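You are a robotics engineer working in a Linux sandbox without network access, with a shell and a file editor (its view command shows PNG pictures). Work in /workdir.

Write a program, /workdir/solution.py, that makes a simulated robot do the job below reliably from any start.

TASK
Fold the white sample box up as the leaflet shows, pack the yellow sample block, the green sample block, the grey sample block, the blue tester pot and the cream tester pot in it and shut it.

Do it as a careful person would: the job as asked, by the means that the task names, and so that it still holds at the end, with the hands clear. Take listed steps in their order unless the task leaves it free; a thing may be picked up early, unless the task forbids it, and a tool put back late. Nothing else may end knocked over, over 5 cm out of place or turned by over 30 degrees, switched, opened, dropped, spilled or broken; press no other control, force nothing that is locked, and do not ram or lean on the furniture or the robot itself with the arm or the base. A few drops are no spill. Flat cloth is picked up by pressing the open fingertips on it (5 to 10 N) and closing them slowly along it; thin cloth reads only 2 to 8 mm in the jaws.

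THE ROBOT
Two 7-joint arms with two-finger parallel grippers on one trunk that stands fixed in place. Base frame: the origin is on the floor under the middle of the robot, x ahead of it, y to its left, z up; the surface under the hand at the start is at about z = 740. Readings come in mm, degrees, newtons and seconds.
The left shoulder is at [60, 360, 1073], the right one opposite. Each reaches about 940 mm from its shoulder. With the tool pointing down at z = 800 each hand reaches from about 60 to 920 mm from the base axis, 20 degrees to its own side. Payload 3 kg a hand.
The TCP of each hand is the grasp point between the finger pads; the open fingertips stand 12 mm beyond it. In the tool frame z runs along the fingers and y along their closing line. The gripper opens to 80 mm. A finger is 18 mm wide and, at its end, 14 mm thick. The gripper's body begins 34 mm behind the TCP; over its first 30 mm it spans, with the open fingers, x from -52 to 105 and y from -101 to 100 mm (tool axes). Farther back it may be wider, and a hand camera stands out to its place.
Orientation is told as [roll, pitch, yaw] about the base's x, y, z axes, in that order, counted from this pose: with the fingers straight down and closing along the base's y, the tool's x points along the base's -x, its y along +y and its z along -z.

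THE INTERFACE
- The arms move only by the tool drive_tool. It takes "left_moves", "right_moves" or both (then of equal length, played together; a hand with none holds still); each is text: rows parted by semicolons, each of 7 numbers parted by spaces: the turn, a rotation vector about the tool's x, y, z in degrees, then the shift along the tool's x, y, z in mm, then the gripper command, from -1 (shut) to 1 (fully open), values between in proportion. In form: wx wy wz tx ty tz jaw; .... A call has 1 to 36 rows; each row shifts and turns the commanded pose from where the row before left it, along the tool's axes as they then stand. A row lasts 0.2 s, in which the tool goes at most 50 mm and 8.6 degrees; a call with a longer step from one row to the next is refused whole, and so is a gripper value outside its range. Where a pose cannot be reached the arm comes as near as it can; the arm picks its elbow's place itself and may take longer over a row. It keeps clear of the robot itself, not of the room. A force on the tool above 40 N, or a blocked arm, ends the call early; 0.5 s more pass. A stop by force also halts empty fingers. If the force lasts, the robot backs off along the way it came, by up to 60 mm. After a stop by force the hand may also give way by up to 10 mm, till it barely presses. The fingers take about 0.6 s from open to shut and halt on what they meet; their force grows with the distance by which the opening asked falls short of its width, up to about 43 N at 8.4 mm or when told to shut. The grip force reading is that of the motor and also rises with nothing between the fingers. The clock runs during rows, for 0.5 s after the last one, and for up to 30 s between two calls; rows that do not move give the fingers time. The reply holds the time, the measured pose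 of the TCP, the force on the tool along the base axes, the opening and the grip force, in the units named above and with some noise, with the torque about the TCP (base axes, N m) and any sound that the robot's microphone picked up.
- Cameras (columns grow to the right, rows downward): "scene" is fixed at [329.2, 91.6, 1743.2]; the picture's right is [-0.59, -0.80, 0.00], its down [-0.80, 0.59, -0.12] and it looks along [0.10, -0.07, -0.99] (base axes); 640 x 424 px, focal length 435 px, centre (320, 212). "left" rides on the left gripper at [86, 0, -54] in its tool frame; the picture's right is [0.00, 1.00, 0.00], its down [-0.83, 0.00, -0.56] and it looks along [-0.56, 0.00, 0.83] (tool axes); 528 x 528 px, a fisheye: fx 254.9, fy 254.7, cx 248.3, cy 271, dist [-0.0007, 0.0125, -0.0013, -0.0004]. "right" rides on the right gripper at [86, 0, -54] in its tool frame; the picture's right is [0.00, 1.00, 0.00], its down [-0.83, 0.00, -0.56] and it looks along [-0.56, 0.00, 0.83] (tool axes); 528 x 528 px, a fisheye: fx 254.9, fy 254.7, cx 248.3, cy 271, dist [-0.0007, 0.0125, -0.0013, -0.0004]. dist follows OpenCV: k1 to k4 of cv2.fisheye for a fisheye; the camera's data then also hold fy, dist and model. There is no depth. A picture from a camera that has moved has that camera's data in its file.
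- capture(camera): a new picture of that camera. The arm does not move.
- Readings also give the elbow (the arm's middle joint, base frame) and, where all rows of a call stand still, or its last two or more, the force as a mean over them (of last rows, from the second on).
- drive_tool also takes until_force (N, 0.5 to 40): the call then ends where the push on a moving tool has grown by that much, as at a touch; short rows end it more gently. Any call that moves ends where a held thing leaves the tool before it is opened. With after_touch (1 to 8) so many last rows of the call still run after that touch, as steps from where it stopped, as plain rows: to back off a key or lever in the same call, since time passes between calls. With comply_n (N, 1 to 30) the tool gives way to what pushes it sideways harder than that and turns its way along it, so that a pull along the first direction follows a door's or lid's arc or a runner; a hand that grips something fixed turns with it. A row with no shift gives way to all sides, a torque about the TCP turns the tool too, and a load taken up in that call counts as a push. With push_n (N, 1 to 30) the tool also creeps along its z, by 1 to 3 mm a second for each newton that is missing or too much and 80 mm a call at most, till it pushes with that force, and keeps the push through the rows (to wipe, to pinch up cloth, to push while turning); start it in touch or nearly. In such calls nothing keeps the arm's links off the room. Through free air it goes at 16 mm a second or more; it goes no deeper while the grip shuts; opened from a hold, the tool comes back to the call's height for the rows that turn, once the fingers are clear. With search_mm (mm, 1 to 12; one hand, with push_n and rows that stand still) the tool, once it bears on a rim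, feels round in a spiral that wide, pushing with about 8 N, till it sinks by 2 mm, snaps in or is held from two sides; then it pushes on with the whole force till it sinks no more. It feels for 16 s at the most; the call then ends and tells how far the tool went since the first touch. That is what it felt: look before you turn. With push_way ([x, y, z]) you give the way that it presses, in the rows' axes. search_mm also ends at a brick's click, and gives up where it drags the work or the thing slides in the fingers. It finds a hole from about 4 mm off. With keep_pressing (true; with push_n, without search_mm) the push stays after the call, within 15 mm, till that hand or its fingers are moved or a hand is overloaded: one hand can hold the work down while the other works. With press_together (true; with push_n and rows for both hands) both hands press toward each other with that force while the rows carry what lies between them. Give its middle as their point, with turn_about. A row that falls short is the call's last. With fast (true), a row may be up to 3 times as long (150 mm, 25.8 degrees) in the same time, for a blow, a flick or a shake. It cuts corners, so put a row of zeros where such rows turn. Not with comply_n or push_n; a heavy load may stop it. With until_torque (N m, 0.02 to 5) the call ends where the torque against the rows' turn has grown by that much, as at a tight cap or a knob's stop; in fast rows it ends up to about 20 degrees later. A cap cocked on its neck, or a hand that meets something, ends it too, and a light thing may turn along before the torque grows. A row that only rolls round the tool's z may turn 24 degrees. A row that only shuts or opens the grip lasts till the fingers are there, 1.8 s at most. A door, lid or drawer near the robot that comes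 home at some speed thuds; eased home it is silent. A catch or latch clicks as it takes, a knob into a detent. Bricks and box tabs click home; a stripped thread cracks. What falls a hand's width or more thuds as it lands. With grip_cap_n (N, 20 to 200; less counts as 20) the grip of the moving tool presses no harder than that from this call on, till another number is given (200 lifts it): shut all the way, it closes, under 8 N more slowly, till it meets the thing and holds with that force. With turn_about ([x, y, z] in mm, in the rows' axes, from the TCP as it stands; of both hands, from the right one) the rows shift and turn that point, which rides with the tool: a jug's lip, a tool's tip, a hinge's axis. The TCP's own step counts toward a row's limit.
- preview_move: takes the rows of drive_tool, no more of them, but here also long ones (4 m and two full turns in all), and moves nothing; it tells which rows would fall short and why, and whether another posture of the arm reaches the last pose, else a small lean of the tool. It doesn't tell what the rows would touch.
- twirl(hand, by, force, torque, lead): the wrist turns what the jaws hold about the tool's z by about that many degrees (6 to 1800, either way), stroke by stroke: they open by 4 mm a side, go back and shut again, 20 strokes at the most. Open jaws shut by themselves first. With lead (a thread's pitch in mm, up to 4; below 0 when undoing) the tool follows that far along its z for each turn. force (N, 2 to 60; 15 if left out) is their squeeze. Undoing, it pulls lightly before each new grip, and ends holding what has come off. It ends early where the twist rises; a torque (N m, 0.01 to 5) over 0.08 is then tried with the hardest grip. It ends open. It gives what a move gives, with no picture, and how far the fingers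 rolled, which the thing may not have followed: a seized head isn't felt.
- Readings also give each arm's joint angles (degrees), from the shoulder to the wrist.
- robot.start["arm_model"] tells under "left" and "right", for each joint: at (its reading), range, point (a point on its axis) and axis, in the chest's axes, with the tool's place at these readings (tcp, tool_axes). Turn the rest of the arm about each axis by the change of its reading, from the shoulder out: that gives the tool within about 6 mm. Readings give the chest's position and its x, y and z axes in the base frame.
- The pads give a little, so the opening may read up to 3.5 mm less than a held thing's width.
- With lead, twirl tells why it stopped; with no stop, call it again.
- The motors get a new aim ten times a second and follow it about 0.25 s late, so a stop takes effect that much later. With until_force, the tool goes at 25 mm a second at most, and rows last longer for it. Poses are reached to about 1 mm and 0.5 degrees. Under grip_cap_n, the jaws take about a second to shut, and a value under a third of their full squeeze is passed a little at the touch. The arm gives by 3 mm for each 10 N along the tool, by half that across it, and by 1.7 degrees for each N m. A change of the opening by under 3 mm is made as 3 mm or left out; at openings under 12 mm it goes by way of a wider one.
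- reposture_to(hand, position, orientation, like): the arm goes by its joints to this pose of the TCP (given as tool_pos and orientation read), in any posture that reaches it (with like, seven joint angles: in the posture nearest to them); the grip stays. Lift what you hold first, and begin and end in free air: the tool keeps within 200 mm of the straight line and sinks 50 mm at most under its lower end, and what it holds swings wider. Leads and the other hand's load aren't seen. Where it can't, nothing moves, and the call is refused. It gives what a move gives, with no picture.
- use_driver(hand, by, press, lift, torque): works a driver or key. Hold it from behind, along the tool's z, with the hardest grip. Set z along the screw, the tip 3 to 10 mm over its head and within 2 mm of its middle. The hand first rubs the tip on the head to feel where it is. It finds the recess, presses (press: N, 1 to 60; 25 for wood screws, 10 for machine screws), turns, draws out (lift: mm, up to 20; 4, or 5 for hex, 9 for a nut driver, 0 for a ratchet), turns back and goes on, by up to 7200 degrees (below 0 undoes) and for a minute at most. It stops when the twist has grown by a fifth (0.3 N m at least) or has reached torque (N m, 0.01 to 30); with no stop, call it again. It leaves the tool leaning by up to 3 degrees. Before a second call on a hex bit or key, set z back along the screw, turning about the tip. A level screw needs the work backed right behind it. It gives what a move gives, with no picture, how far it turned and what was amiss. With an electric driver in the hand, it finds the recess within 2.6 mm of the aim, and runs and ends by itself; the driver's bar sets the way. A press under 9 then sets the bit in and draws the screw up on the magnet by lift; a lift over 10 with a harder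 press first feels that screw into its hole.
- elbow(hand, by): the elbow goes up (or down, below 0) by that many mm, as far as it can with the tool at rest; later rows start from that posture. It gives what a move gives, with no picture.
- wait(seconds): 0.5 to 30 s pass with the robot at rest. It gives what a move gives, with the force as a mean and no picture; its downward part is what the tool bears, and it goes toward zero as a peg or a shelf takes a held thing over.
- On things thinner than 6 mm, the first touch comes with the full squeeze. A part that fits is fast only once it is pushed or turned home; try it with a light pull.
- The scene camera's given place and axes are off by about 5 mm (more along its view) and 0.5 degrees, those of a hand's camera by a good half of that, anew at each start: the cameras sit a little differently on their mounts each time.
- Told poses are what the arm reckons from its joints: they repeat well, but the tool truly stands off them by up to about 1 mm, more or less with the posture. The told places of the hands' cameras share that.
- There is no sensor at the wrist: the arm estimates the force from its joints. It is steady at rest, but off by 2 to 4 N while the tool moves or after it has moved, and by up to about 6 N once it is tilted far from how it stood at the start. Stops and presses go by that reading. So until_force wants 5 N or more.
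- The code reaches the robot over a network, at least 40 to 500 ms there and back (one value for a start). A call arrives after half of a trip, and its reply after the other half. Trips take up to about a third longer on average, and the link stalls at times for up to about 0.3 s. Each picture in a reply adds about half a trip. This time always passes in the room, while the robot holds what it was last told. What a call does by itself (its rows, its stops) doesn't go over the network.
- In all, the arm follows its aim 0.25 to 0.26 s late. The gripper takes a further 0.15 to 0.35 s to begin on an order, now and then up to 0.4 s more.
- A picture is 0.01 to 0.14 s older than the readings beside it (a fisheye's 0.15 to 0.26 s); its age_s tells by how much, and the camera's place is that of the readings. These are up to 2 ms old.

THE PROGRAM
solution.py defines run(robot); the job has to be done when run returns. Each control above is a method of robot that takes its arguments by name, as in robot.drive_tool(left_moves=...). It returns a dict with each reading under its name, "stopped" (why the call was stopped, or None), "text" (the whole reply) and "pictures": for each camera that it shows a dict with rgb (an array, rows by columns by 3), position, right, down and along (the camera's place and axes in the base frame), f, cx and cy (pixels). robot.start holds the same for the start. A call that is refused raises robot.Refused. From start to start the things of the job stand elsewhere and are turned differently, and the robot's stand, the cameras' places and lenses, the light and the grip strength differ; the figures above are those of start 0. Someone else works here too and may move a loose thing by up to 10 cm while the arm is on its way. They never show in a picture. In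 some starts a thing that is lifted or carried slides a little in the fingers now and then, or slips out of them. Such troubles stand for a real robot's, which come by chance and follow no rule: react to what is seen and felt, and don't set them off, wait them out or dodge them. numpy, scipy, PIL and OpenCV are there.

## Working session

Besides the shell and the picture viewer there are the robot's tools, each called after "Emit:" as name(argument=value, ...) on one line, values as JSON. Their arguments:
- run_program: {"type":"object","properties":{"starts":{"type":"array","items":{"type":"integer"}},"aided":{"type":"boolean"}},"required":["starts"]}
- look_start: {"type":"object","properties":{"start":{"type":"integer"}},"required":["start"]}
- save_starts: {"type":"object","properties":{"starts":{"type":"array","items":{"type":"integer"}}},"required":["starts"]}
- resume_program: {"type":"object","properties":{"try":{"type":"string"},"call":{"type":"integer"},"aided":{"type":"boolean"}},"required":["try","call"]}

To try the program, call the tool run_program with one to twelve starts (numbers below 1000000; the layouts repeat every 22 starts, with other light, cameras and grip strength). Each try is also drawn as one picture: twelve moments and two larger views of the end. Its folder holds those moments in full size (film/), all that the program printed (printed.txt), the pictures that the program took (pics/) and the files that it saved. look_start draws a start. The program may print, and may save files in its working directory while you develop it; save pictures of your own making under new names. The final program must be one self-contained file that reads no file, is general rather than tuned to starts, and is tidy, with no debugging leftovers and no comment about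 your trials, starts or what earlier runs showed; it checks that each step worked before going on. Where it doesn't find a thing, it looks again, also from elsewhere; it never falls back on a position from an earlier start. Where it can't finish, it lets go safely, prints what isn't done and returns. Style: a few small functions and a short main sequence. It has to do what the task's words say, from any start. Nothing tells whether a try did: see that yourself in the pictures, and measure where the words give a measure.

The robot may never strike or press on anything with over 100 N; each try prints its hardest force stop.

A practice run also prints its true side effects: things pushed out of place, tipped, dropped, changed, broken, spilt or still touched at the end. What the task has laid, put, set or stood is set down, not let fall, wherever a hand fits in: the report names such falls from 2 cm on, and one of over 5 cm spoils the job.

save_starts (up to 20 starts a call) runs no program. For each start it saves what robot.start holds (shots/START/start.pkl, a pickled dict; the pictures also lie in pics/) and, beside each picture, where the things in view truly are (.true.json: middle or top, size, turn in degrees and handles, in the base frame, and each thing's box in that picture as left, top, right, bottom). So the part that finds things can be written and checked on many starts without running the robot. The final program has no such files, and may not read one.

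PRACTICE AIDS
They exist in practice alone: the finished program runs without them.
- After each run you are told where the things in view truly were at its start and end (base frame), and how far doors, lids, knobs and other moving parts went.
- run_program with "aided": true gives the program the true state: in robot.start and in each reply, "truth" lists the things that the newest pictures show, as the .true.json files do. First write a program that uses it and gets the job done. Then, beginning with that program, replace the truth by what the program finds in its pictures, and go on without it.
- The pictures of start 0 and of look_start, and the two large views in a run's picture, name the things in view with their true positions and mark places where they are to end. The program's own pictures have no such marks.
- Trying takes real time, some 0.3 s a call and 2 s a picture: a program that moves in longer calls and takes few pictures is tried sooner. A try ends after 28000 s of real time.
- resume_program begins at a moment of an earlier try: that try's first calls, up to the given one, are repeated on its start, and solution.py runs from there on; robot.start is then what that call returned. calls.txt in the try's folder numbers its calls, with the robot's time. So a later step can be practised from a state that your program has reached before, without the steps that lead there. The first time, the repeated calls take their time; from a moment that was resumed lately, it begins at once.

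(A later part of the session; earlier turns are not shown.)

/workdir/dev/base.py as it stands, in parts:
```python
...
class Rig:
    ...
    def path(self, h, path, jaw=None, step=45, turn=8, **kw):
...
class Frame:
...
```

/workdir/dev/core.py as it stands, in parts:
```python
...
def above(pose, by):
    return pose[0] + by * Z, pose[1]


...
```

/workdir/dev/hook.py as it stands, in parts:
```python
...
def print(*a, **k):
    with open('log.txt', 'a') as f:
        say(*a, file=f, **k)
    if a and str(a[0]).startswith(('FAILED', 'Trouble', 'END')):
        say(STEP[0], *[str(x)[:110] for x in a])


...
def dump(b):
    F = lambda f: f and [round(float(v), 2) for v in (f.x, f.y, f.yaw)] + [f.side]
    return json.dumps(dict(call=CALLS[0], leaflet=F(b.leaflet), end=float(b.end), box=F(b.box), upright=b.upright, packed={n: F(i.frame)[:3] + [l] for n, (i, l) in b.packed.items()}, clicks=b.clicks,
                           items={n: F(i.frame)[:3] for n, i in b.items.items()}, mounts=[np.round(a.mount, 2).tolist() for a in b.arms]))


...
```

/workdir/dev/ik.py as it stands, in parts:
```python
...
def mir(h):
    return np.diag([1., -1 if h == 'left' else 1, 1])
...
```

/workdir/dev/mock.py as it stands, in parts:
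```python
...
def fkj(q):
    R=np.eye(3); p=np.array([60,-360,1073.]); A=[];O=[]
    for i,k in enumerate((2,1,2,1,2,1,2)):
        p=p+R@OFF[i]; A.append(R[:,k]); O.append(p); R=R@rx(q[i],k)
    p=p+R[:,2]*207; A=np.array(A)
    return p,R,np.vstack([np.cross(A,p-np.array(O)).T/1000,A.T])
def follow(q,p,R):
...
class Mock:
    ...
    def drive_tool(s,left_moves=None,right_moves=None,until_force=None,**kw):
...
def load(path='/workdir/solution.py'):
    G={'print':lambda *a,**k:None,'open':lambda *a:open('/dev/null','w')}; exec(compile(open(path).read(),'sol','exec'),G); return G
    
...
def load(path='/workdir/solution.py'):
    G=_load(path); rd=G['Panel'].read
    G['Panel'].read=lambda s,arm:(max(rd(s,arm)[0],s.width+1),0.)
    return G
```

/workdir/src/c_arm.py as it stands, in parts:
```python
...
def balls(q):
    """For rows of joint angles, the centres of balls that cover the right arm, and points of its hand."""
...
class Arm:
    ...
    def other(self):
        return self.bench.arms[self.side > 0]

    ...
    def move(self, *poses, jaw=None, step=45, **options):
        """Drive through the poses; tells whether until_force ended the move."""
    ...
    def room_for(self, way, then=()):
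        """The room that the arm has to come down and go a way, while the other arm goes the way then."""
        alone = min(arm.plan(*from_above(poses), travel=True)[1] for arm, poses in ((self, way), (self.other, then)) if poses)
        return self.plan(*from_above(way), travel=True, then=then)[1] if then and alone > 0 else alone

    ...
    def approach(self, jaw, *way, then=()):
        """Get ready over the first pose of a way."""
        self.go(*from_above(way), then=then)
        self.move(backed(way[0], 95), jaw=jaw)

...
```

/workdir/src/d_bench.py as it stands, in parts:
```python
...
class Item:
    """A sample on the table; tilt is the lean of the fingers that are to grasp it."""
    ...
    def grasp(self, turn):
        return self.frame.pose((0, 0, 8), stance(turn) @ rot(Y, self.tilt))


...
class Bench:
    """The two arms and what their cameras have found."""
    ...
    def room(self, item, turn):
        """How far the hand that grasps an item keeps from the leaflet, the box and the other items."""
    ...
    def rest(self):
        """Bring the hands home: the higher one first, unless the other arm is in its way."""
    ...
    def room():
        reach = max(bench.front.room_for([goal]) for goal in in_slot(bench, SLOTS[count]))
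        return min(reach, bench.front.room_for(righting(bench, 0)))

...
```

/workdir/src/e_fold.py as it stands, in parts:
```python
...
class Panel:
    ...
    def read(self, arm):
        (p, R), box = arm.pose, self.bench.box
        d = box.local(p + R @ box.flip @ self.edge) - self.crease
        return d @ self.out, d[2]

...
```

```bash
cd /workdir && cat > /tmp/c.py <<'EOF'
import sys,glob,json,pickle,numpy as np; sys.path[:0]=['.','dev']
from mock import Mock
exec(''.join(open(f).read() for f in sorted(glob.glob('src/[a-e]_*.py'))))
np.set_printoptions(precision=0,suppress=True,linewidth=200)
st=pickle.load(open('shots/12/start.pkl','rb')); L=Frame(447.31,-1.25,97.67)
m=Mock(st['left_joint angles'],st['right_joint angles'],(L(0,96,0)[:2],L.yaw)); m.door=392; m.tag=lambda:''
b=Bench(m); b.leaflet,b.end=L,336; b.box=Frame(738.6,-77.4,7.9); b.rest(); a=b.arms[0]
h=balls(np.array([[90,-7,-72,143,-14,40,-145.]]))[1][0]@a.mirror
d=h[-8]-h[-7]; print('closing dir',np.degrees(np.arctan2(*( (h[1]-h[0])[1::-1]))), np.degrees(np.arctan2(*((h[-3]-h[-1])[1::-1]))))
it=Item('grey sample block',503,125,97)
for turn in (90,270):
  for yaw in (97.67,187.67,277.67,7.67):
    goal=Item(it.name,502,223,yaw).grasp(turn); start=it.grasp(turn); way=[above(start,45),above(goal,45),goal]
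    r=a.room_for([start,*way])
    if r>-5:
        a.approach(80,start,*way); q=[a.joints]
        for p in (start,*way,above(goal,110),above(goal,200)): a.move(p,step=25); q.append(a.joints)
        print(turn,yaw,'pred',round(r),'actual',a.room(np.array(q),a.other.joints)); print(np.array(q)[[0,1,4,5,6]]); b.rest()
EOF
python3 /tmp/c.py
```

```text
closing dir 71.34733302753818 -83.9191326049198
90 97.67 pred 16 actual [43. 36. 39. 31. 12. 41. 53.]
[[  85.   25.  -54.  135.   37.   35. -171.]
 [  72.   38.  -38.  131.   53.   28. -182.]
 [  64.   34.  -38.  137.   56.   25. -195.]
 [  85.   18.  -64.  143.   31.   33. -177.]
 [ 124.   16. -107.  142.   22.   45. -171.]]
90 187.67 pred 8 actual [42. 34. 37. 42. 40. 47. 59.]
[[  81.   23.  -50.  136.   33.   34. -168.]
 [  68.   36.  -34.  131.   49.   26. -179.]
 [  74.   41.  -48.  136.   67.   32. -111.]
 [  94.   28.  -73.  142.   46.   39.  -97.]
 [ 116.   28.  -99.  140.   37.   51.  -92.]]
```

```bash
cd /workdir && python3 - <<'EOF'
import pickle,re,glob,numpy as np
st=pickle.load(open('shots/12/start.pkl','rb'))
print([j['range'] for j in st['arm_model']['left']['joints']] if 'joints' in st['arm_model']['left'] else st['arm_model']['left'])
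Q=[]
for f in glob.glob('runs/*/log.txt'):
    for m in re.findall(r'\[((?:-?\d+, ){6}-?\d+)\]',open(f).read()): Q.append(eval(m))
Q=np.array(Q); print(len(Q),Q.min(0),Q.max(0),np.sort(Q[:,6])[:12])
EOF
grep -n -A22 "def drive_tool" dev/mock.py | cut -c1-190; grep -n "def ik" -A14 dev/mock.py | cut -c1-190
```

```text
{'at': [17.01, -15.14, 6.51, 148.82, 2.33, 46.23, 21.65], 'range': [[-164.0, 164.0], [-99.0, 99.0], [-164.0, 164.0], [6.0, 174.0], [-164.0, 164.0], [-33.0, 179.0], [-209.0, 119.0]], 'point': [[60.0, 360.0, 0.0], [60.0, 360.0, 0.0], [-18.9, 384.1, 305.0], [54.0, 352.0, 326.4], [363.5, 225.4, 120.4], [363.5, 225.4, 120.4], [445.3, 192.9, 13.4]], 'axis': [[0.0, 0.0, -1.0], [0.2926, 0.9562, 0.0], [0.2497, -0.0764, -0.9653], [0.3954, 0.918, 0.0296], [-0.6712, 0.2668, 0.6916], [0.3696, 0.9292, 0.0003], [-0.0004, -0.0002, 1.0]], 'slides': [False, False, False, False, False, False, False], 'tcp': [445.3, 192.9, -86.6], 'tool_axes': [[-1.0, 0.0008, -0.0004], [0.0008, 1.0, 0.0002], [0.0004, 0.0002, -1.0]]}
158 [-107  -66 -130   44  -84    3 -185] [152  74 139 155  42  91  56] [-185 -178 -149 -149 -147 -147 -146 -146 -145 -145 -145 -144]
86:    def drive_tool(s,left_moves=None,right_moves=None,until_force=None,**kw):
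87-        tag=s.tag()
88-        for h,txt in (('left',left_moves),('right',right_moves)):
89-            if not txt: continue
90-            rows=[list(map(float,r.split())) for r in txt.split(';')]; assert len(rows)<=36
91-            for i,v in enumerate(rows):
92-                assert np.linalg.norm(v[:3])<=8.6 and np.linalg.norm(v[3:6])<=50,v
93-                p,R=s.cmd[h]; s.w[h]=max(3,(v[6]+1)*40)
94-                if not any(v[:6]): continue
95-                p,R=s.cmd[h]=p+R@v[3:6],R@Rot.from_rotvec(v[:3],degrees=True).as_matrix(); M=mir(h)
96-                s.q[h],err=follow(s.q[h],M@p,M@R@M); s.check(h,tag,err)
97-                if until_force and i>=len(rows)*.55: s.cmd[h]=s.pose(h); return s.reply('touch')
98-        return s.reply()
99-    def reposture_to(s,hand,position,orientation,like):
100-        R=Rot.from_euler('xyz',orientation,degrees=True).as_matrix()@DOWN; Q=postures(hand,np.array(position),R,1); tag=s.tag()
101-        if not len(Q): s.check(hand,tag,999); s.cmd[hand]=np.array(position),R; return s.reply()
102-        Q2=Q.copy(); Q2[:,:3]=(Q[:,:3]*[1,-1,1]+[360,180,360])%360-180; Q=np.vstack([Q,Q2]); Q=np.vstack([Q,like]) if np.abs(fkj(np.array(like))[0]-mir(hand)@position).max()<1 else Q
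103-        q0,q1=s.q[hand],Q[np.linalg.norm(Q-like,axis=1).argmin()]
104-        if os.environ.get('Q'): print('  Q',tag,hand[0],np.round(position).astype(int),q1.round().astype(int))
105-        if q1[3]>162: print('REFUSED q4',tag)
106-        for t in np.linspace(0,1,10)[1:]:
107-            s.q[hand]=q0+(q1-q0)*t; s.check(hand,tag)
108-        s.cmd[hand]=s.pose(hand); return s.reply()
```

```bash
cd /workdir && cat > solution.py <<'EOF'
import json
def run(robot):
    out=[]
    def mv(row,n=1):
        r=robot.drive_tool(left_moves=';'.join([row]*n)); out.append((row,n,r['left_joint angles'],r['stopped']))
    out.append(('',0,robot.start['left_joint angles'],None))
    mv('0 0 -8 0 0 0 1',20)
    for k in range(16):
        mv('0 0 -8 0 0 0 1'); mv('0 0 0 0 0 20 1',3); mv('0 0 0 0 0 -20 1',3)
    json.dump(out,open('q.json','w'))
EOF
```

```text
(no output)
```

Emit:
run_program(starts=[0], aided=true)

```text
start 0: the program ran to its end; ended at 56 s after 49 calls; force stops 0; side effects: none; picture: runs/093_start0/film.png
truly, at the start (base frame, mm): white sample box middle [379.0, 91.0, 742.0], turned -19.0 degrees; yellow sample block middle [633.0, 239.0, 749.0], turned 62.0 degrees; white sample box inside top [379.0, 92.0, 743.0], turned -19.0 degrees; green sample block middle [595.0, 147.0, 749.0], turned -93.0 degrees; grey sample block middle [646.0, 64.0, 749.0], turned -69.0 degrees; blue tester pot middle [531.0, -122.0, 749.0], turned 6.0 degrees; cream tester pot middle [524.0, -201.0, 749.0], turned -131.0 degrees; white sample box lid flap middle [477.0, 375.0, 741.0], turned to -0.0 degrees (shut 90.0, open 0.0); leaflet middle [811.0, 24.0, 873.0], turned -94.0 degrees; white sample box right lid wing middle [537.0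, 256.0, 741.0], turned to 0.0 degrees (shut 90.0, open 0.0); white sample box lid middle [446.0, 285.0, 741.0], turned to 0.1 degrees (shut 90.0, open 0.0); utility room door lever middle [866.0, -491.0, 1021.0], turned to -0.0 degrees (shut 0.0, open 40.0); white sample box right front ear middle [443.0, -45.0, 742.0], turned to 0.0 degrees (shut 90.0, open 0.0); sprayer pump barrel middle [804.0, 493.0, 815.0], turned -60.0 degrees; white sample box right back ear middle [512.0, 155.0, 742.0], turned to -0.0 degrees (shut 90.0, open 0.0); white sample box left lid wing middle [357.0, 319.0, 741.0], turned to 0.0 degrees (shut 90.0, open 0.0)
truly, at the end (base frame, mm): white sample box middle [379.0, 91.0, 742.0], turned -19.0 degrees; yellow sample block middle [633.0, 239.0, 749.0], turned 62.0 degrees; white sample box inside top [379.0, 92.0, 743.0], turned -19.0 degrees; green sample block middle [595.0, 147.0, 749.0], turned -93.0 degrees; grey sample block middle [646.0, 64.0, 749.0], turned -69.0 degrees; blue tester pot middle [531.0, -122.0, 749.0], turned 6.0 degrees; cream tester pot middle [524.0, -201.0, 749.0], turned -131.0 degrees; leaflet middle [811.0, 24.0, 873.0], turned -94.0 degrees; utility room door lever middle [866.0, -491.0, 1021.0], turned to -0.0 degrees (shut 0.0, open 40.0); white sample box right front ear middle [443.0, -45.0, 742.0], turned to 0.0 degrees (shut 90.0, open 0.0); white sample box right side middle [478.0, 56.0, 742.0], turned to -0.0 degrees (shut 90.0, open 0.0); white sample box inner wall middle [327.0, -59.0, 742.0], turned to 0.0 degrees (shut 90.0, open 0.0); white sample box wall top middle [336.0, -34.0, 742.0], turned to 0.0 degrees (shut 90.0, open 0.0)
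truly, parts that move: white sample box lid flap turns from 90 (shut) to 0 (open) degrees: -0 at the start, -0 to -0 on the way, -0 at the end; white sample box right lid wing turns from 90 (shut) to 0 (open) degrees: 0 at the start, 0 to 0 on the way, 0 at the end; white sample box lid turns from 90 (shut) to 0 (open) degrees: 0.1 at the start, 0.1 to 0.1 on the way, 0.1 at the end; utility room door lever turns from 0 (shut) to 40 (open) degrees: -0 at the start, -0 to -0 on the way, -0 at the end; white sample box right front ear turns from 90 (shut) to 0 (open) degrees: 0 at the start, 0 to 0 on the way, 0 at the end; white sample box right back ear turns from 90 (shut) to 0 (open) degrees: -0 at the start, -0 to -0 on the way, -0 at the end; white sample box left lid wing turns from 90 (shut) to 0 (open) degrees: 0 at the start, 0 to 0 on the way, 0 at the end; white sample box back wall turns from 90 (shut) to 0 (open) degrees: -0.1 at the start, -0.1 to -0.1 on the way, -0.1 at the end
```

```bash
cd /workdir && python3 - <<'EOF'
import sys,json,numpy as np; sys.path[:0]=['.','dev']
from mock import *
np.set_printoptions(precision=0,suppress=True,linewidth=200)
o=json.load(open('runs/093_start0/q.json'))
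for k in range(1,len(o)):
    q=np.array(o[k-1][2]); p,R=fkj(q)[:2]; v=np.array(o[k][0].split(),float); M=mir('left'); p,R=M@p,M@R@M
    for _ in range(o[k][1]):
        p,R=p+R@v[3:6],R@Rot.from_rotvec(v[:3],degrees=True).as_matrix(); q,_=follow(q,M@p,M@R@M)
    d=np.array(o[k][2])-q
    if k%3==1 or np.abs(d).max()>2: print(k,np.array(o[k][2]),'dev',d,(o[k][3] or '')[:30])
EOF
```

```text
1 [-96. -65.  73. 121.  60.  91. 119.] dev [ 0.  0.  0.  0. -0. -1.  0.] 
4 [-109.  -95.   61.  119.   80.  117.  119.] dev [-0. -1. -0. -0.  1.  1.  0.] 
5 [-111.  -99.   59.  119.   82.  121.  119.] dev [ 1. -4. -0. -4.  5.  3.  0.] 
7 [-108.  -92.   62.  119.   77.  116.  119.] dev [ 1.  2.  1.  0. -2. -2.  0.] 
8 [-112.  -99.   58.  118.   82.  122.  118.] dev [ 0. -3. -0. -3.  5.  2. -0.] 
10 [-110.  -92.   60.  118.   77.  118.  119.] dev [ 1.  2.  1. -0. -1. -1.  0.] 
11 [-114.  -98.   56.  118.   81.  124.  118.] dev [ 1. -2.  0. -3.  4.  1. -0.] 
12 [-109.  -99.   63.  122.   83.  118.  118.] dev [-1. -0. -2. -1. -0.  2. -0.] 
13 [-111.  -92.   58.  117.   77.  119.  118.] dev [ 1.  1.  1.  0. -1. -2.  0.] 
14 [-115.  -99.   55.  117.   81.  126.  119.] dev [ 1. -2.  0. -3.  5.  1.  0.] 
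15 [-111.  -99.   60.  121.   82.  120.  119.] dev [-2. -0. -3. -2. -0.  3.  0.] 
16 [-113.  -92.   56.  115.   76.  122.  119.] dev [ 1.  1.  1.  0. -1. -1.  0.] 
17 [-118.  -98.   52.  114.   81.  129.  119.] dev [ 0. -2. -0. -3.  5.  2.  0.] 
19 [-114.  -92.   54.  114.   76.  123.  119.] dev [ 1.  1.  1.  0. -1. -1.  0.] 
20 [-120.  -99.   49.  113.   81.  131.  119.] dev [-0. -3. -1. -3.  5.  2. -0.] 
22 [-116.  -92.   52.  113.   75.  125.  119.] dev [ 0.  1.  0.  0. -0. -1.  0.] 
23 [-121.  -98.   48.  112.   80.  133.  119.] dev [-0. -2. -0. -3.  5.  2. -0.] 
24 [-116.  -99.   54.  117.   79.  126.  119.] dev [-2. -0. -3. -3. -0.  3.  0.] 
25 [-119.  -93.   49.  110.   75.  129.  119.] dev [-0. -0. -0.  0. -0.  0. -0.] 
26 [-125.  -99.   44.  109.   81.  136.  118.] dev [-0. -3. -1. -3.  6.  2. -0.] 
27 [-118.  -99.   50.  115.   79.  129.  119.] dev [-2.  0. -3. -3.  0.  3.  0.] 
28 [-123.  -93.   46.  107.   76.  133.  119.] dev [-1. -1. -1. -0.  1.  1. -0.] 
29 [-128.  -98.   40.  106.   81.  140.  119.] dev [-0. -2. -0. -2.  6.  1.  0.] 
30 [-120.  -99.   49.  114.   78.  131.  119.] dev [-2. -1. -2. -2.  1.  2.  0.] 
31 [-124.  -93.   44.  105.   76.  135.  119.] dev [-0. -0. -0.  0.  0.  0. -0.] 
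32 [-130.  -98.   38.  105.   81.  142.  119.] dev [-0. -2. -0. -2.  6.  1.  0.] 
33 [-123.  -99.   45.  111.   79.  135.  119.] dev [-4. -1. -4. -3.  2.  5.  0.] 
34 [-129.  -93.   40.  102.   78.  140.  119.] dev [-1. -0. -0. -0.  0.  0. -0.] 
35 [-136.  -98.   33.  102.   84.  147.  118.] dev [ 2.  0.  2. -2.  3. -2. -0.] 
36 [-133.  -99.   36.  104.   82.  144.  119.] dev [-9.  0. -9. -7.  4.  9. -0.] 
37 [-143.  -95.   27.   94.   88.  153.  119.] dev [ 3.  1.  3.  1. -3. -3. -0.] 
38 [-143.  -95.   27.   94.   88.  153.  119.] dev [ 7.  4.  7. -3. -0. -7.  0.] 
40 [-142.  -95.   27.   94.   87.  153.  119.] dev [-2. -1. -2. -0.  2.  2. -0.] 
41 [-142.  -95.   28.   94.   87.  153.  119.] dev [ 5.  3.  5. -3.  2. -5.  0.] 
43 [-142.  -95.   28.   94.   87.  152.  119.] dev [-1. -0. -1. -0.  1.  1. -0.] 
44 [-142.  -94.   28.   94.   87.  152.  119.] dev [ 8.  4.  8. -3. -1. -7.  0.] 
46 [-142.  -95.   28.   95.   86.  152.  119.] dev [-1. -1. -1.  0.  1.  1. -0.] 
47 [-142.  -94.   28.   94.   86.  152.  119.] dev [ 6.  3.  6. -3.  1. -6.  0.] 
49 [-142.  -94.   28.   95.   86.  152.  119.] dev [-2. -1. -2. -0.  2.  2.  0.] 
```

```bash
cd /workdir; wc -l src/*.py; cat src/a_base.py; cat mk
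```

```text
   93 src/a_base.py
  123 src/b_eye.py
  229 src/c_arm.py
  482 src/d_bench.py
  335 src/e_fold.py
 1262 total
"""Fold the sample box, pack the five samples in it and shut it.

The box frame has its origin under the middle of the base and y toward the lid. The hand on
the side of the front wall is called front, the hand on the side of the lid is called back.
"""
import re
from contextlib import suppress
from itertools import product

import cv2
import numpy as np
from scipy.ndimage import map_coordinates
from scipy.optimize import minimize
from scipy.spatial.distance import cdist
from scipy.spatial.transform import Rotation

X, Y, Z = np.eye(3)
DOWN = np.diag([-1.0, 1.0, -1.0])
TABLE = 740.0
TIP = 12.0


class Trouble(Exception):
    """A step did not come out as it should."""


# ---------------------------------------------------------------- geometry

def rot(axis, degrees):
    return Rotation.from_rotvec(np.multiply.outer(np.radians(degrees), axis)).as_matrix()


def cs(degrees):
    return np.cos(np.radians(degrees)), np.sin(np.radians(degrees))


def wrap(degrees, period=360):
    return (degrees + period / 2) % period - period / 2


def grid(*ranges):
    axes = [np.arange(low, high + step / 2, step) for low, high, step in ranges]
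    return np.stack(np.meshgrid(*axes), -1).reshape(-1, len(axes))


def stance(yaw, lean=0, tilt=0):
    """A turn of the hand from straight down: about z, then x (lean), then y (tilt)."""
    return rot(Y, tilt) @ rot(X, lean) @ rot(Z, yaw)


def above(pose, by):
    return pose[0] + by * Z, pose[1]


def backed(pose, by):
    """A pose drawn back along the fingers till it is higher by so much."""
    return pose[0] + by * pose[1][:, 2] / pose[1][2, 2], pose[1]


def subdivided(poses, step, turn_step):
    """The poses after the first, with more put in between so that no step is longer than these."""
    fine = []
    for (p0, R0), (p, R) in zip(poses, poses[1:]):
        turn = Rotation.from_matrix(R0.T @ R).as_rotvec(degrees=True)
        n = int(np.ceil(max(1, np.linalg.norm(p - p0) / step, np.linalg.norm(turn) / turn_step)))
        fine += [(p0 + (p - p0) * k / n, R0 @ rot(turn, k / n)) for k in range(1, n + 1)]
    return fine


class Frame:
    """A frame on the table top; side = -1 mirrors its y, so that one recipe serves both hands."""

    def __init__(self, x, y, yaw, side=1):
        self.x, self.y, self.yaw, self.side = x, y, yaw, side
        self.flip = np.diag([1.0, side, 1.0])
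        self.axes = rot(Z, yaw) @ self.flip
        self.origin, self.numbers = np.array([x, y, TABLE]), np.array([x, y, yaw + 90 - 90 * side])

    def __call__(self, *point):
        return self.origin + self.axes @ np.array(point, float)

    def local(self, points):
        return (points - self.origin) @ self.axes

    def pose(self, point, turn, tool=(0, 0, TIP)):
        """The pose of the TCP that brings a point of the tool to a point of this frame."""
        R = self.axes @ turn @ DOWN @ self.flip
        return self(*point) - R @ self.flip @ np.array(tool, float), R

    def toward(self, other, share):
        return Frame(*(self.origin + share * (other.origin - self.origin))[:2], self.yaw + share * (other.yaw - self.yaw), self.side)


#!/usr/bin/env python3
"""./mk [last] | ./mk RUN FIRST [LAST] | ./mk final"""
import os, sys, glob, json
a=sys.argv[1:]; src=''.join(open(f).read() for f in sorted(glob.glob('/workdir/src/[a-e]_*.py')))
if a==['final']: open('/workdir/solution.py','w').write(src); sys.exit()
state,first,last=None,0,99
if len(a)==1: last=int(a[0])
if len(a)>1:
    d=glob.glob('/workdir/runs/%03d_start%s'%(int(a[0].split(':')[0]),(a[0]+':*').split(':')[1]))[0]; first=int(a[1]); last=int(a[2]) if len(a)>2 else 99
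    state=[json.loads(l.split(' ',2)[2]) for l in open(d+'/states.txt') if l.startswith('STATE %d '%first)][-1]
    print('resume',d.split('/')[-1],'call',state['call'])
open('/workdir/solution.py','w').write(src+open('/workdir/dev/hook.py').read()+'\nSTATE, FIRST, LAST, PEEK = %r, %d, %d, %r\n'%(state,first,last,bool(os.environ.get('PEEK'))))
```

```bash
cd /workdir; cat src/c_arm.py
```

```text
# ---------------------------------------------------------------- the arms

CLEAR, FAIR = 210, 18
SHOULDER = np.array([60, -360, 1073.0])
LIMITS = np.array([[-164, -99, -164, 6, -164, -33, -199], [164, 99, 164, 174, 164, 179, 109]])
LINKS = [(0, (0, -55, 0), (0, 55, 0), 60), (1, (0, 0, -310), (0, 0, -200), 58), (1, (0, 45, -190), (0, 95, 0), 46),
         (2, (0, 0, 0), (-88, 0, 0), 50), (2, (-88, 0, -35), (-88, 0, 75), 46), (3, (0, 0, 110), (40, 0, 280), 58)]
RADII = np.repeat([link[3] for link in LINKS], 5)
HAND = np.vstack([grid((-22, 22, 44), (-102, 102, 34), (-100, -34, 66)), grid((-52, 105, 157), (-20, 20, 40), (-84, -36, 48)),
                  grid((-9, 9, 18), (-54, 54, 108), (TIP, TIP, 1)), grid((0, 0, 1), (-90, 90, 180), (-170, -130, 40))])


def postures(p, R):
    """Joint angles with which the right arm reaches a pose, found by sweeping its last joint and thinned out evenly."""
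    q7, branch = grid((-209, 119, .4), (-1, 1, 2)).T
    R6 = R @ rot(Z, -q7)
    d = p - R6 @ [-88, 0, 207] - SHOULDER
    upper, lower = np.hypot(82.5, 316), np.hypot(82.5, 384)
    dx, _, dz = np.einsum('ni,nij->jn', d, R6)
    with np.errstate(invalid='ignore'):
        bend = np.arccos(((d * d).sum(1) - upper ** 2 - lower ** 2) / (2 * upper * lower))
        q4 = np.degrees(bend + np.arctan(82.5 / 316) + np.arctan(82.5 / 384))
        c, s = cs(q4)
        a, b = 82.5 * c - 316 * s - 82.5, 82.5 * s + 316 * c + 384
        q6 = wrap(-np.degrees(np.arctan2(dx, dz) + branch * np.arccos(b / np.hypot(dx, dz))) - 90) + 90
    q4, q6, q7, a, b, d, R6 = (v[np.isfinite(q6)] for v in (q4, q6, q7, a, b, d, R6))
    if not len(q6):
        return np.zeros((0, 7))
    R5 = R6 @ rot(Y, -q6)
    x, y, _ = np.einsum('ni,nij->jn', (d - b[:, None] * R5[:, :, 2]) / a[:, None], R5)
    q5 = np.degrees(np.arctan2(-y, x))
    shoulder = Rotation.from_matrix(R5 @ rot(Z, -q5) @ rot(Y, -q4)).as_euler('ZYZ', degrees=True)
    q = np.column_stack([shoulder, q4, q5, q6, q7])
    q = q[np.unique(np.cumsum(np.abs(np.diff(q, axis=0, prepend=0)).max(1)) // 4, return_index=True)[1]]
    return np.vstack([q, np.hstack([wrap(q[:, :3] * [1, -1, 1] + [180, 0, 180]), q[:, 3:]])])


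def balls(q):
    """For rows of joint angles, the centres of balls that cover the right arm, and points of its hand."""
    R3 = Rotation.from_euler('ZYZ', q[:, :3], degrees=True).as_matrix()
    R4 = R3 @ rot(Y, q[:, 3])
    R5 = R4 @ rot(Z, q[:, 4])
    elbow = SHOULDER + R3 @ [82.5, 0, 316]
    wrist = elbow + R4 @ [-82.5, 0, 384]
    R6 = R5 @ rot(Y, q[:, 5])
    frames = (elbow, R4), (wrist, R5), (wrist, R6), (SHOULDER, R3)
    centres = [frames[k][0] + frames[k][1] @ v for k, a, b, _ in LINKS for v in np.linspace(a, b, 5)]
    return np.stack(centres, 1), (wrist + R6 @ [-88, 0, 207])[:, None] + HAND @ (R6 @ rot(Z, q[:, 6])).swapaxes(1, 2)


def gaps(points, others):
    return cdist(points.reshape(-1, 3), others[0]).reshape(*points.shape[:2], -1)


def from_above(way):
    """A way with the descent to it from a height that is clear of the box, and the rise back to that height."""
    entry, leaving = (backed(pose, TABLE + CLEAR - pose[0][2]) for pose in (way[0], way[-1]))
    return [entry, *way, leaving]


class Arm:
    def __init__(self, bench, name):
        self.bench, self.robot, self.name = bench, bench.robot, name
        self.side = 1 if name == 'left' else -1
        self.mirror = np.diag([1.0, -self.side, 1.0])
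        self.mount = np.zeros(6)
        self.take(self.robot.start)
        self.aim, self.jaw = self.pose, self.width

    @property
    def other(self):
        return self.bench.arms[self.side > 0]

    def take(self, reply):
        keys = 'tool_pos', 'orientation', 'gripper_width', 'joint angles'
        position, turn, self.width, self.joints = (np.array(reply[f'{self.name}_{key}'], float) for key in keys)
        self.pose = position, Rotation.from_euler('xyz', turn, degrees=True).as_matrix() @ DOWN
        self.bench.clicks += reply['text'].count('click')
        return reply

    def settle(self, seconds=.5):
        self.take(self.robot.wait(seconds=seconds))

    def look(self):
        self.settle()
        return View(self.robot.capture(camera=self.name)['pictures'][self.name], self.mount)

    def row(self, start, end):
        turn = Rotation.from_matrix(start[1].T @ end[1]).as_rotvec(degrees=True)
        return ' '.join('%.3f' % v for v in (*turn, *(end[0] - start[0]) @ start[1], min(1, self.jaw / 40 - 1)))

    def move(self, *poses, jaw=None, step=45, **options):
        """Drive through the poses; tells whether until_force ended the move."""
        self.jaw = self.jaw if jaw is None else jaw
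        while poses:
            fine = subdivided([self.aim, *poses], step + 1e-6, 8.4)
            rows = ';'.join(map(self.row, [self.aim, *fine], fine[:36]))
            reply = self.take(self.robot.drive_tool(**{self.name + '_moves': rows}, **options))
            self.aim, poses = fine[:36][-1], fine[36:]
            if reply['stopped'] or 'out of reach' in reply['text']:
                self.aim = self.pose
                if 'left the tool' in reply['text']:
                    poses = fine[int(re.search(r'in row (\d+)', reply['text'])[1]) - 1:]
                elif reply['stopped'] and 'until_force' in options and 'its limit' not in reply['text']:
                    return True
                else:
                    raise Trouble(f'the {self.name} arm was held up')
        return False

    def grip(self, jaw, **options):
        self.move(*[self.aim] * 3, jaw=jaw, **options)

    def has_card(self):
        return 1.5 < self.width < 6

    def pinch(self):
        self.grip(0, grip_cap_n=20)
        if not self.has_card():
            raise Trouble('the card is not between the fingers')

    def touch(self, pose, force=6):
        return self.move(pose, step=2, until_force=force)

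    def press(self, force, jaw=None):
        self.move(*[self.aim] * 5, jaw=jaw, push_n=force, keep_pressing=True)

    def rise(self, height):
        """Draw the fingers back to a height over the table; after a jolt, go on slowly."""
        self.settle()
        self.aim = self.pose
        goal = backed(self.aim, max(0, TABLE + height - self.aim[0][2]))
        try:
            self.move(goal, step=25)
        except Trouble:
            self.move(goal, step=4)
        self.aim = self.pose

    def room(self, q, beside, floor=0):
        """For rows of joint angles, the room (mm) to the surroundings, the other arm, the joints' ends and a floor."""
        links, hand = (points @ self.mirror for points in balls(q))
        others, other_hand = (points @ self.other.mirror for points in balls(beside[None]))
        resting = other_hand[..., 2].min() > TABLE + 300
        return np.min([(np.minimum(self.bench.off_fixtures(links), (gaps(links, others) - RADII).min(2) - 5) - RADII).min(1),
                       3 * (gaps(hand, others) - RADII).min((1, 2)), 3 * (gaps(links, other_hand).min(2) - RADII).min(1),
                       3 * np.minimum(q - LIMITS[0], LIMITS[1] - q).min(1), 3 * (q[:, 3] - 30), 3 * (125 - np.abs(q[:, 4])),
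                       8 + np.abs(q[:, 5]), hand[..., 2].min(1) - floor, gaps(hand, other_hand).min((1, 2)) - (45 if resting else -99)], axis=0)

    def plan(self, *poses, travel=False, beside=None, then=()):
        """The best joint angles at the first pose for driving on through the others, and the room that they leave.

        The other arm stands as it does, or with the joint angles beside; then is a way that it is to go afterwards.
        """
        beside, poses = self.other.joints if beside is None else beside, [poses[0], *subdivided(poses, 60, 25)]
        options = [postures(self.mirror @ p, self.mirror @ R @ self.mirror) for p, R in poses]
        if not all(map(len, options)):
            return None, -np.inf
        start = q = lowest = options[0]
        room = np.full(len(q), np.inf)
        for later, (p, _) in zip(options, poses):
            q, before = later[cdist(q, later).argmin(1)], q
            lowest = q if p[2] < TABLE + 70 else lowest
            room = np.min([room, self.room(q, beside), 120 - (np.abs(q - before) * [2, 2, 2, 2, 2, 1, 1]).max(1)], axis=0)
            if room.max() < -50:
                return None, -np.inf
            start, q, lowest, room = (rows[room > min(-5, room.max() - 15)] for rows in (start, q, lowest, room))
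        floor = min(self.pose[0][2], poses[0][0][2]) - 65
        for share in (.2, .4, .6, .8) if travel else ():
            slack = max(10, 15 - self.room(self.joints[None], beside)[0] * share)
            room = np.minimum(room, self.room(start + share * (self.joints - start), beside, floor) + slack)
        elbow = balls(start)[0][:, 2]
        if not self.bench.leaflet or min(self.side, self.bench.leaflet.yaw) > 0:
            awkward = 3 * np.abs(start[:, 0]) + 30 * np.maximum(0, -start[:, 1])
        else:
            awkward = .3 * np.abs(start[:, 0]) + np.hypot(elbow[:, 1] + 500, np.minimum(0, elbow[:, 2] - 1250))

        def cost(k):
            return awkward[k] + 20 * np.maximum(0, 30 - room[k])

        best, *rest = np.argsort(cost(slice(None)))[:120:6]
        for k in [best, *rest] if then else ():
            if cost(k) <= cost(best):
                room[k] = min(room[k], self.other.plan(*from_above(then), travel=True, beside=lowest[k])[1])
                best = min(best, k, key=cost)
        return start[best], min(room[best], *(self.bench.off_fixtures(p + HAND @ R.T).min() for p, R in poses))

    def room_for(self, way, then=()):
        """The room that the arm has to come down and go a way, while the other arm goes the way then."""
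        alone = min(arm.plan(*from_above(poses), travel=True)[1] for arm, poses in ((self, way), (self.other, then)) if poses)
        return self.plan(*from_above(way), travel=True, then=then)[1] if then and alone > 0 else alone

    def go(self, pose, *later, least=0, then=()):
        """Travel by the joints to a pose in free air, in a posture that suits the later poses."""
        for out in (0, 30, 60, 90):
            entry = pose[0] + out * X
            joints, room = self.plan((entry, pose[1]), pose, *later, travel=True, then=then)
            if room < least - 2 * self.bench.attempt:
                raise Trouble(f'the {self.name} arm has no room')
            if joints[3] < 160:
                break
        turn = Rotation.from_matrix(pose[1] @ DOWN).as_euler('xyz', degrees=True)
        self.take(self.robot.reposture_to(hand=self.name, position=entry.tolist(), orientation=turn.tolist(), like=joints.tolist()))
        self.aim = self.pose
        if np.linalg.norm(self.pose[0] - entry) > 10:
            raise Trouble(f'the {self.name} arm was held up')
        if out:
            self.move(pose)

    def approach(self, jaw, *way, then=()):
        """Get ready over the first pose of a way."""
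        self.go(*from_above(way), then=then)
        self.move(backed(way[0], 95), jaw=jaw)

    def let_go(self):
        """Set down whatever is still in the fingers and lift the hand off the work."""
        if self.jaw == 0 and self.width > 30:
            self.touch(above(self.aim, TABLE + TIP + 4 - self.aim[0][2]), 8)
        if self.jaw == 0 and self.width > 1.5:
            self.grip(self.width + 10)
        if self.pose[0][2] < TABLE + 100:
            self.rise(130)

    def rest(self):
        pose = self.bench.home + (300 * Y * self.side if self.bench.leaflet else 40 * X + 240 * Y * self.side), DOWN
        if np.linalg.norm(self.pose[0] - pose[0]) > 10:
            self.let_go()
            self.rise(CLEAR if self.bench.leaflet else 390)
            self.go(pose, least=-40)
```

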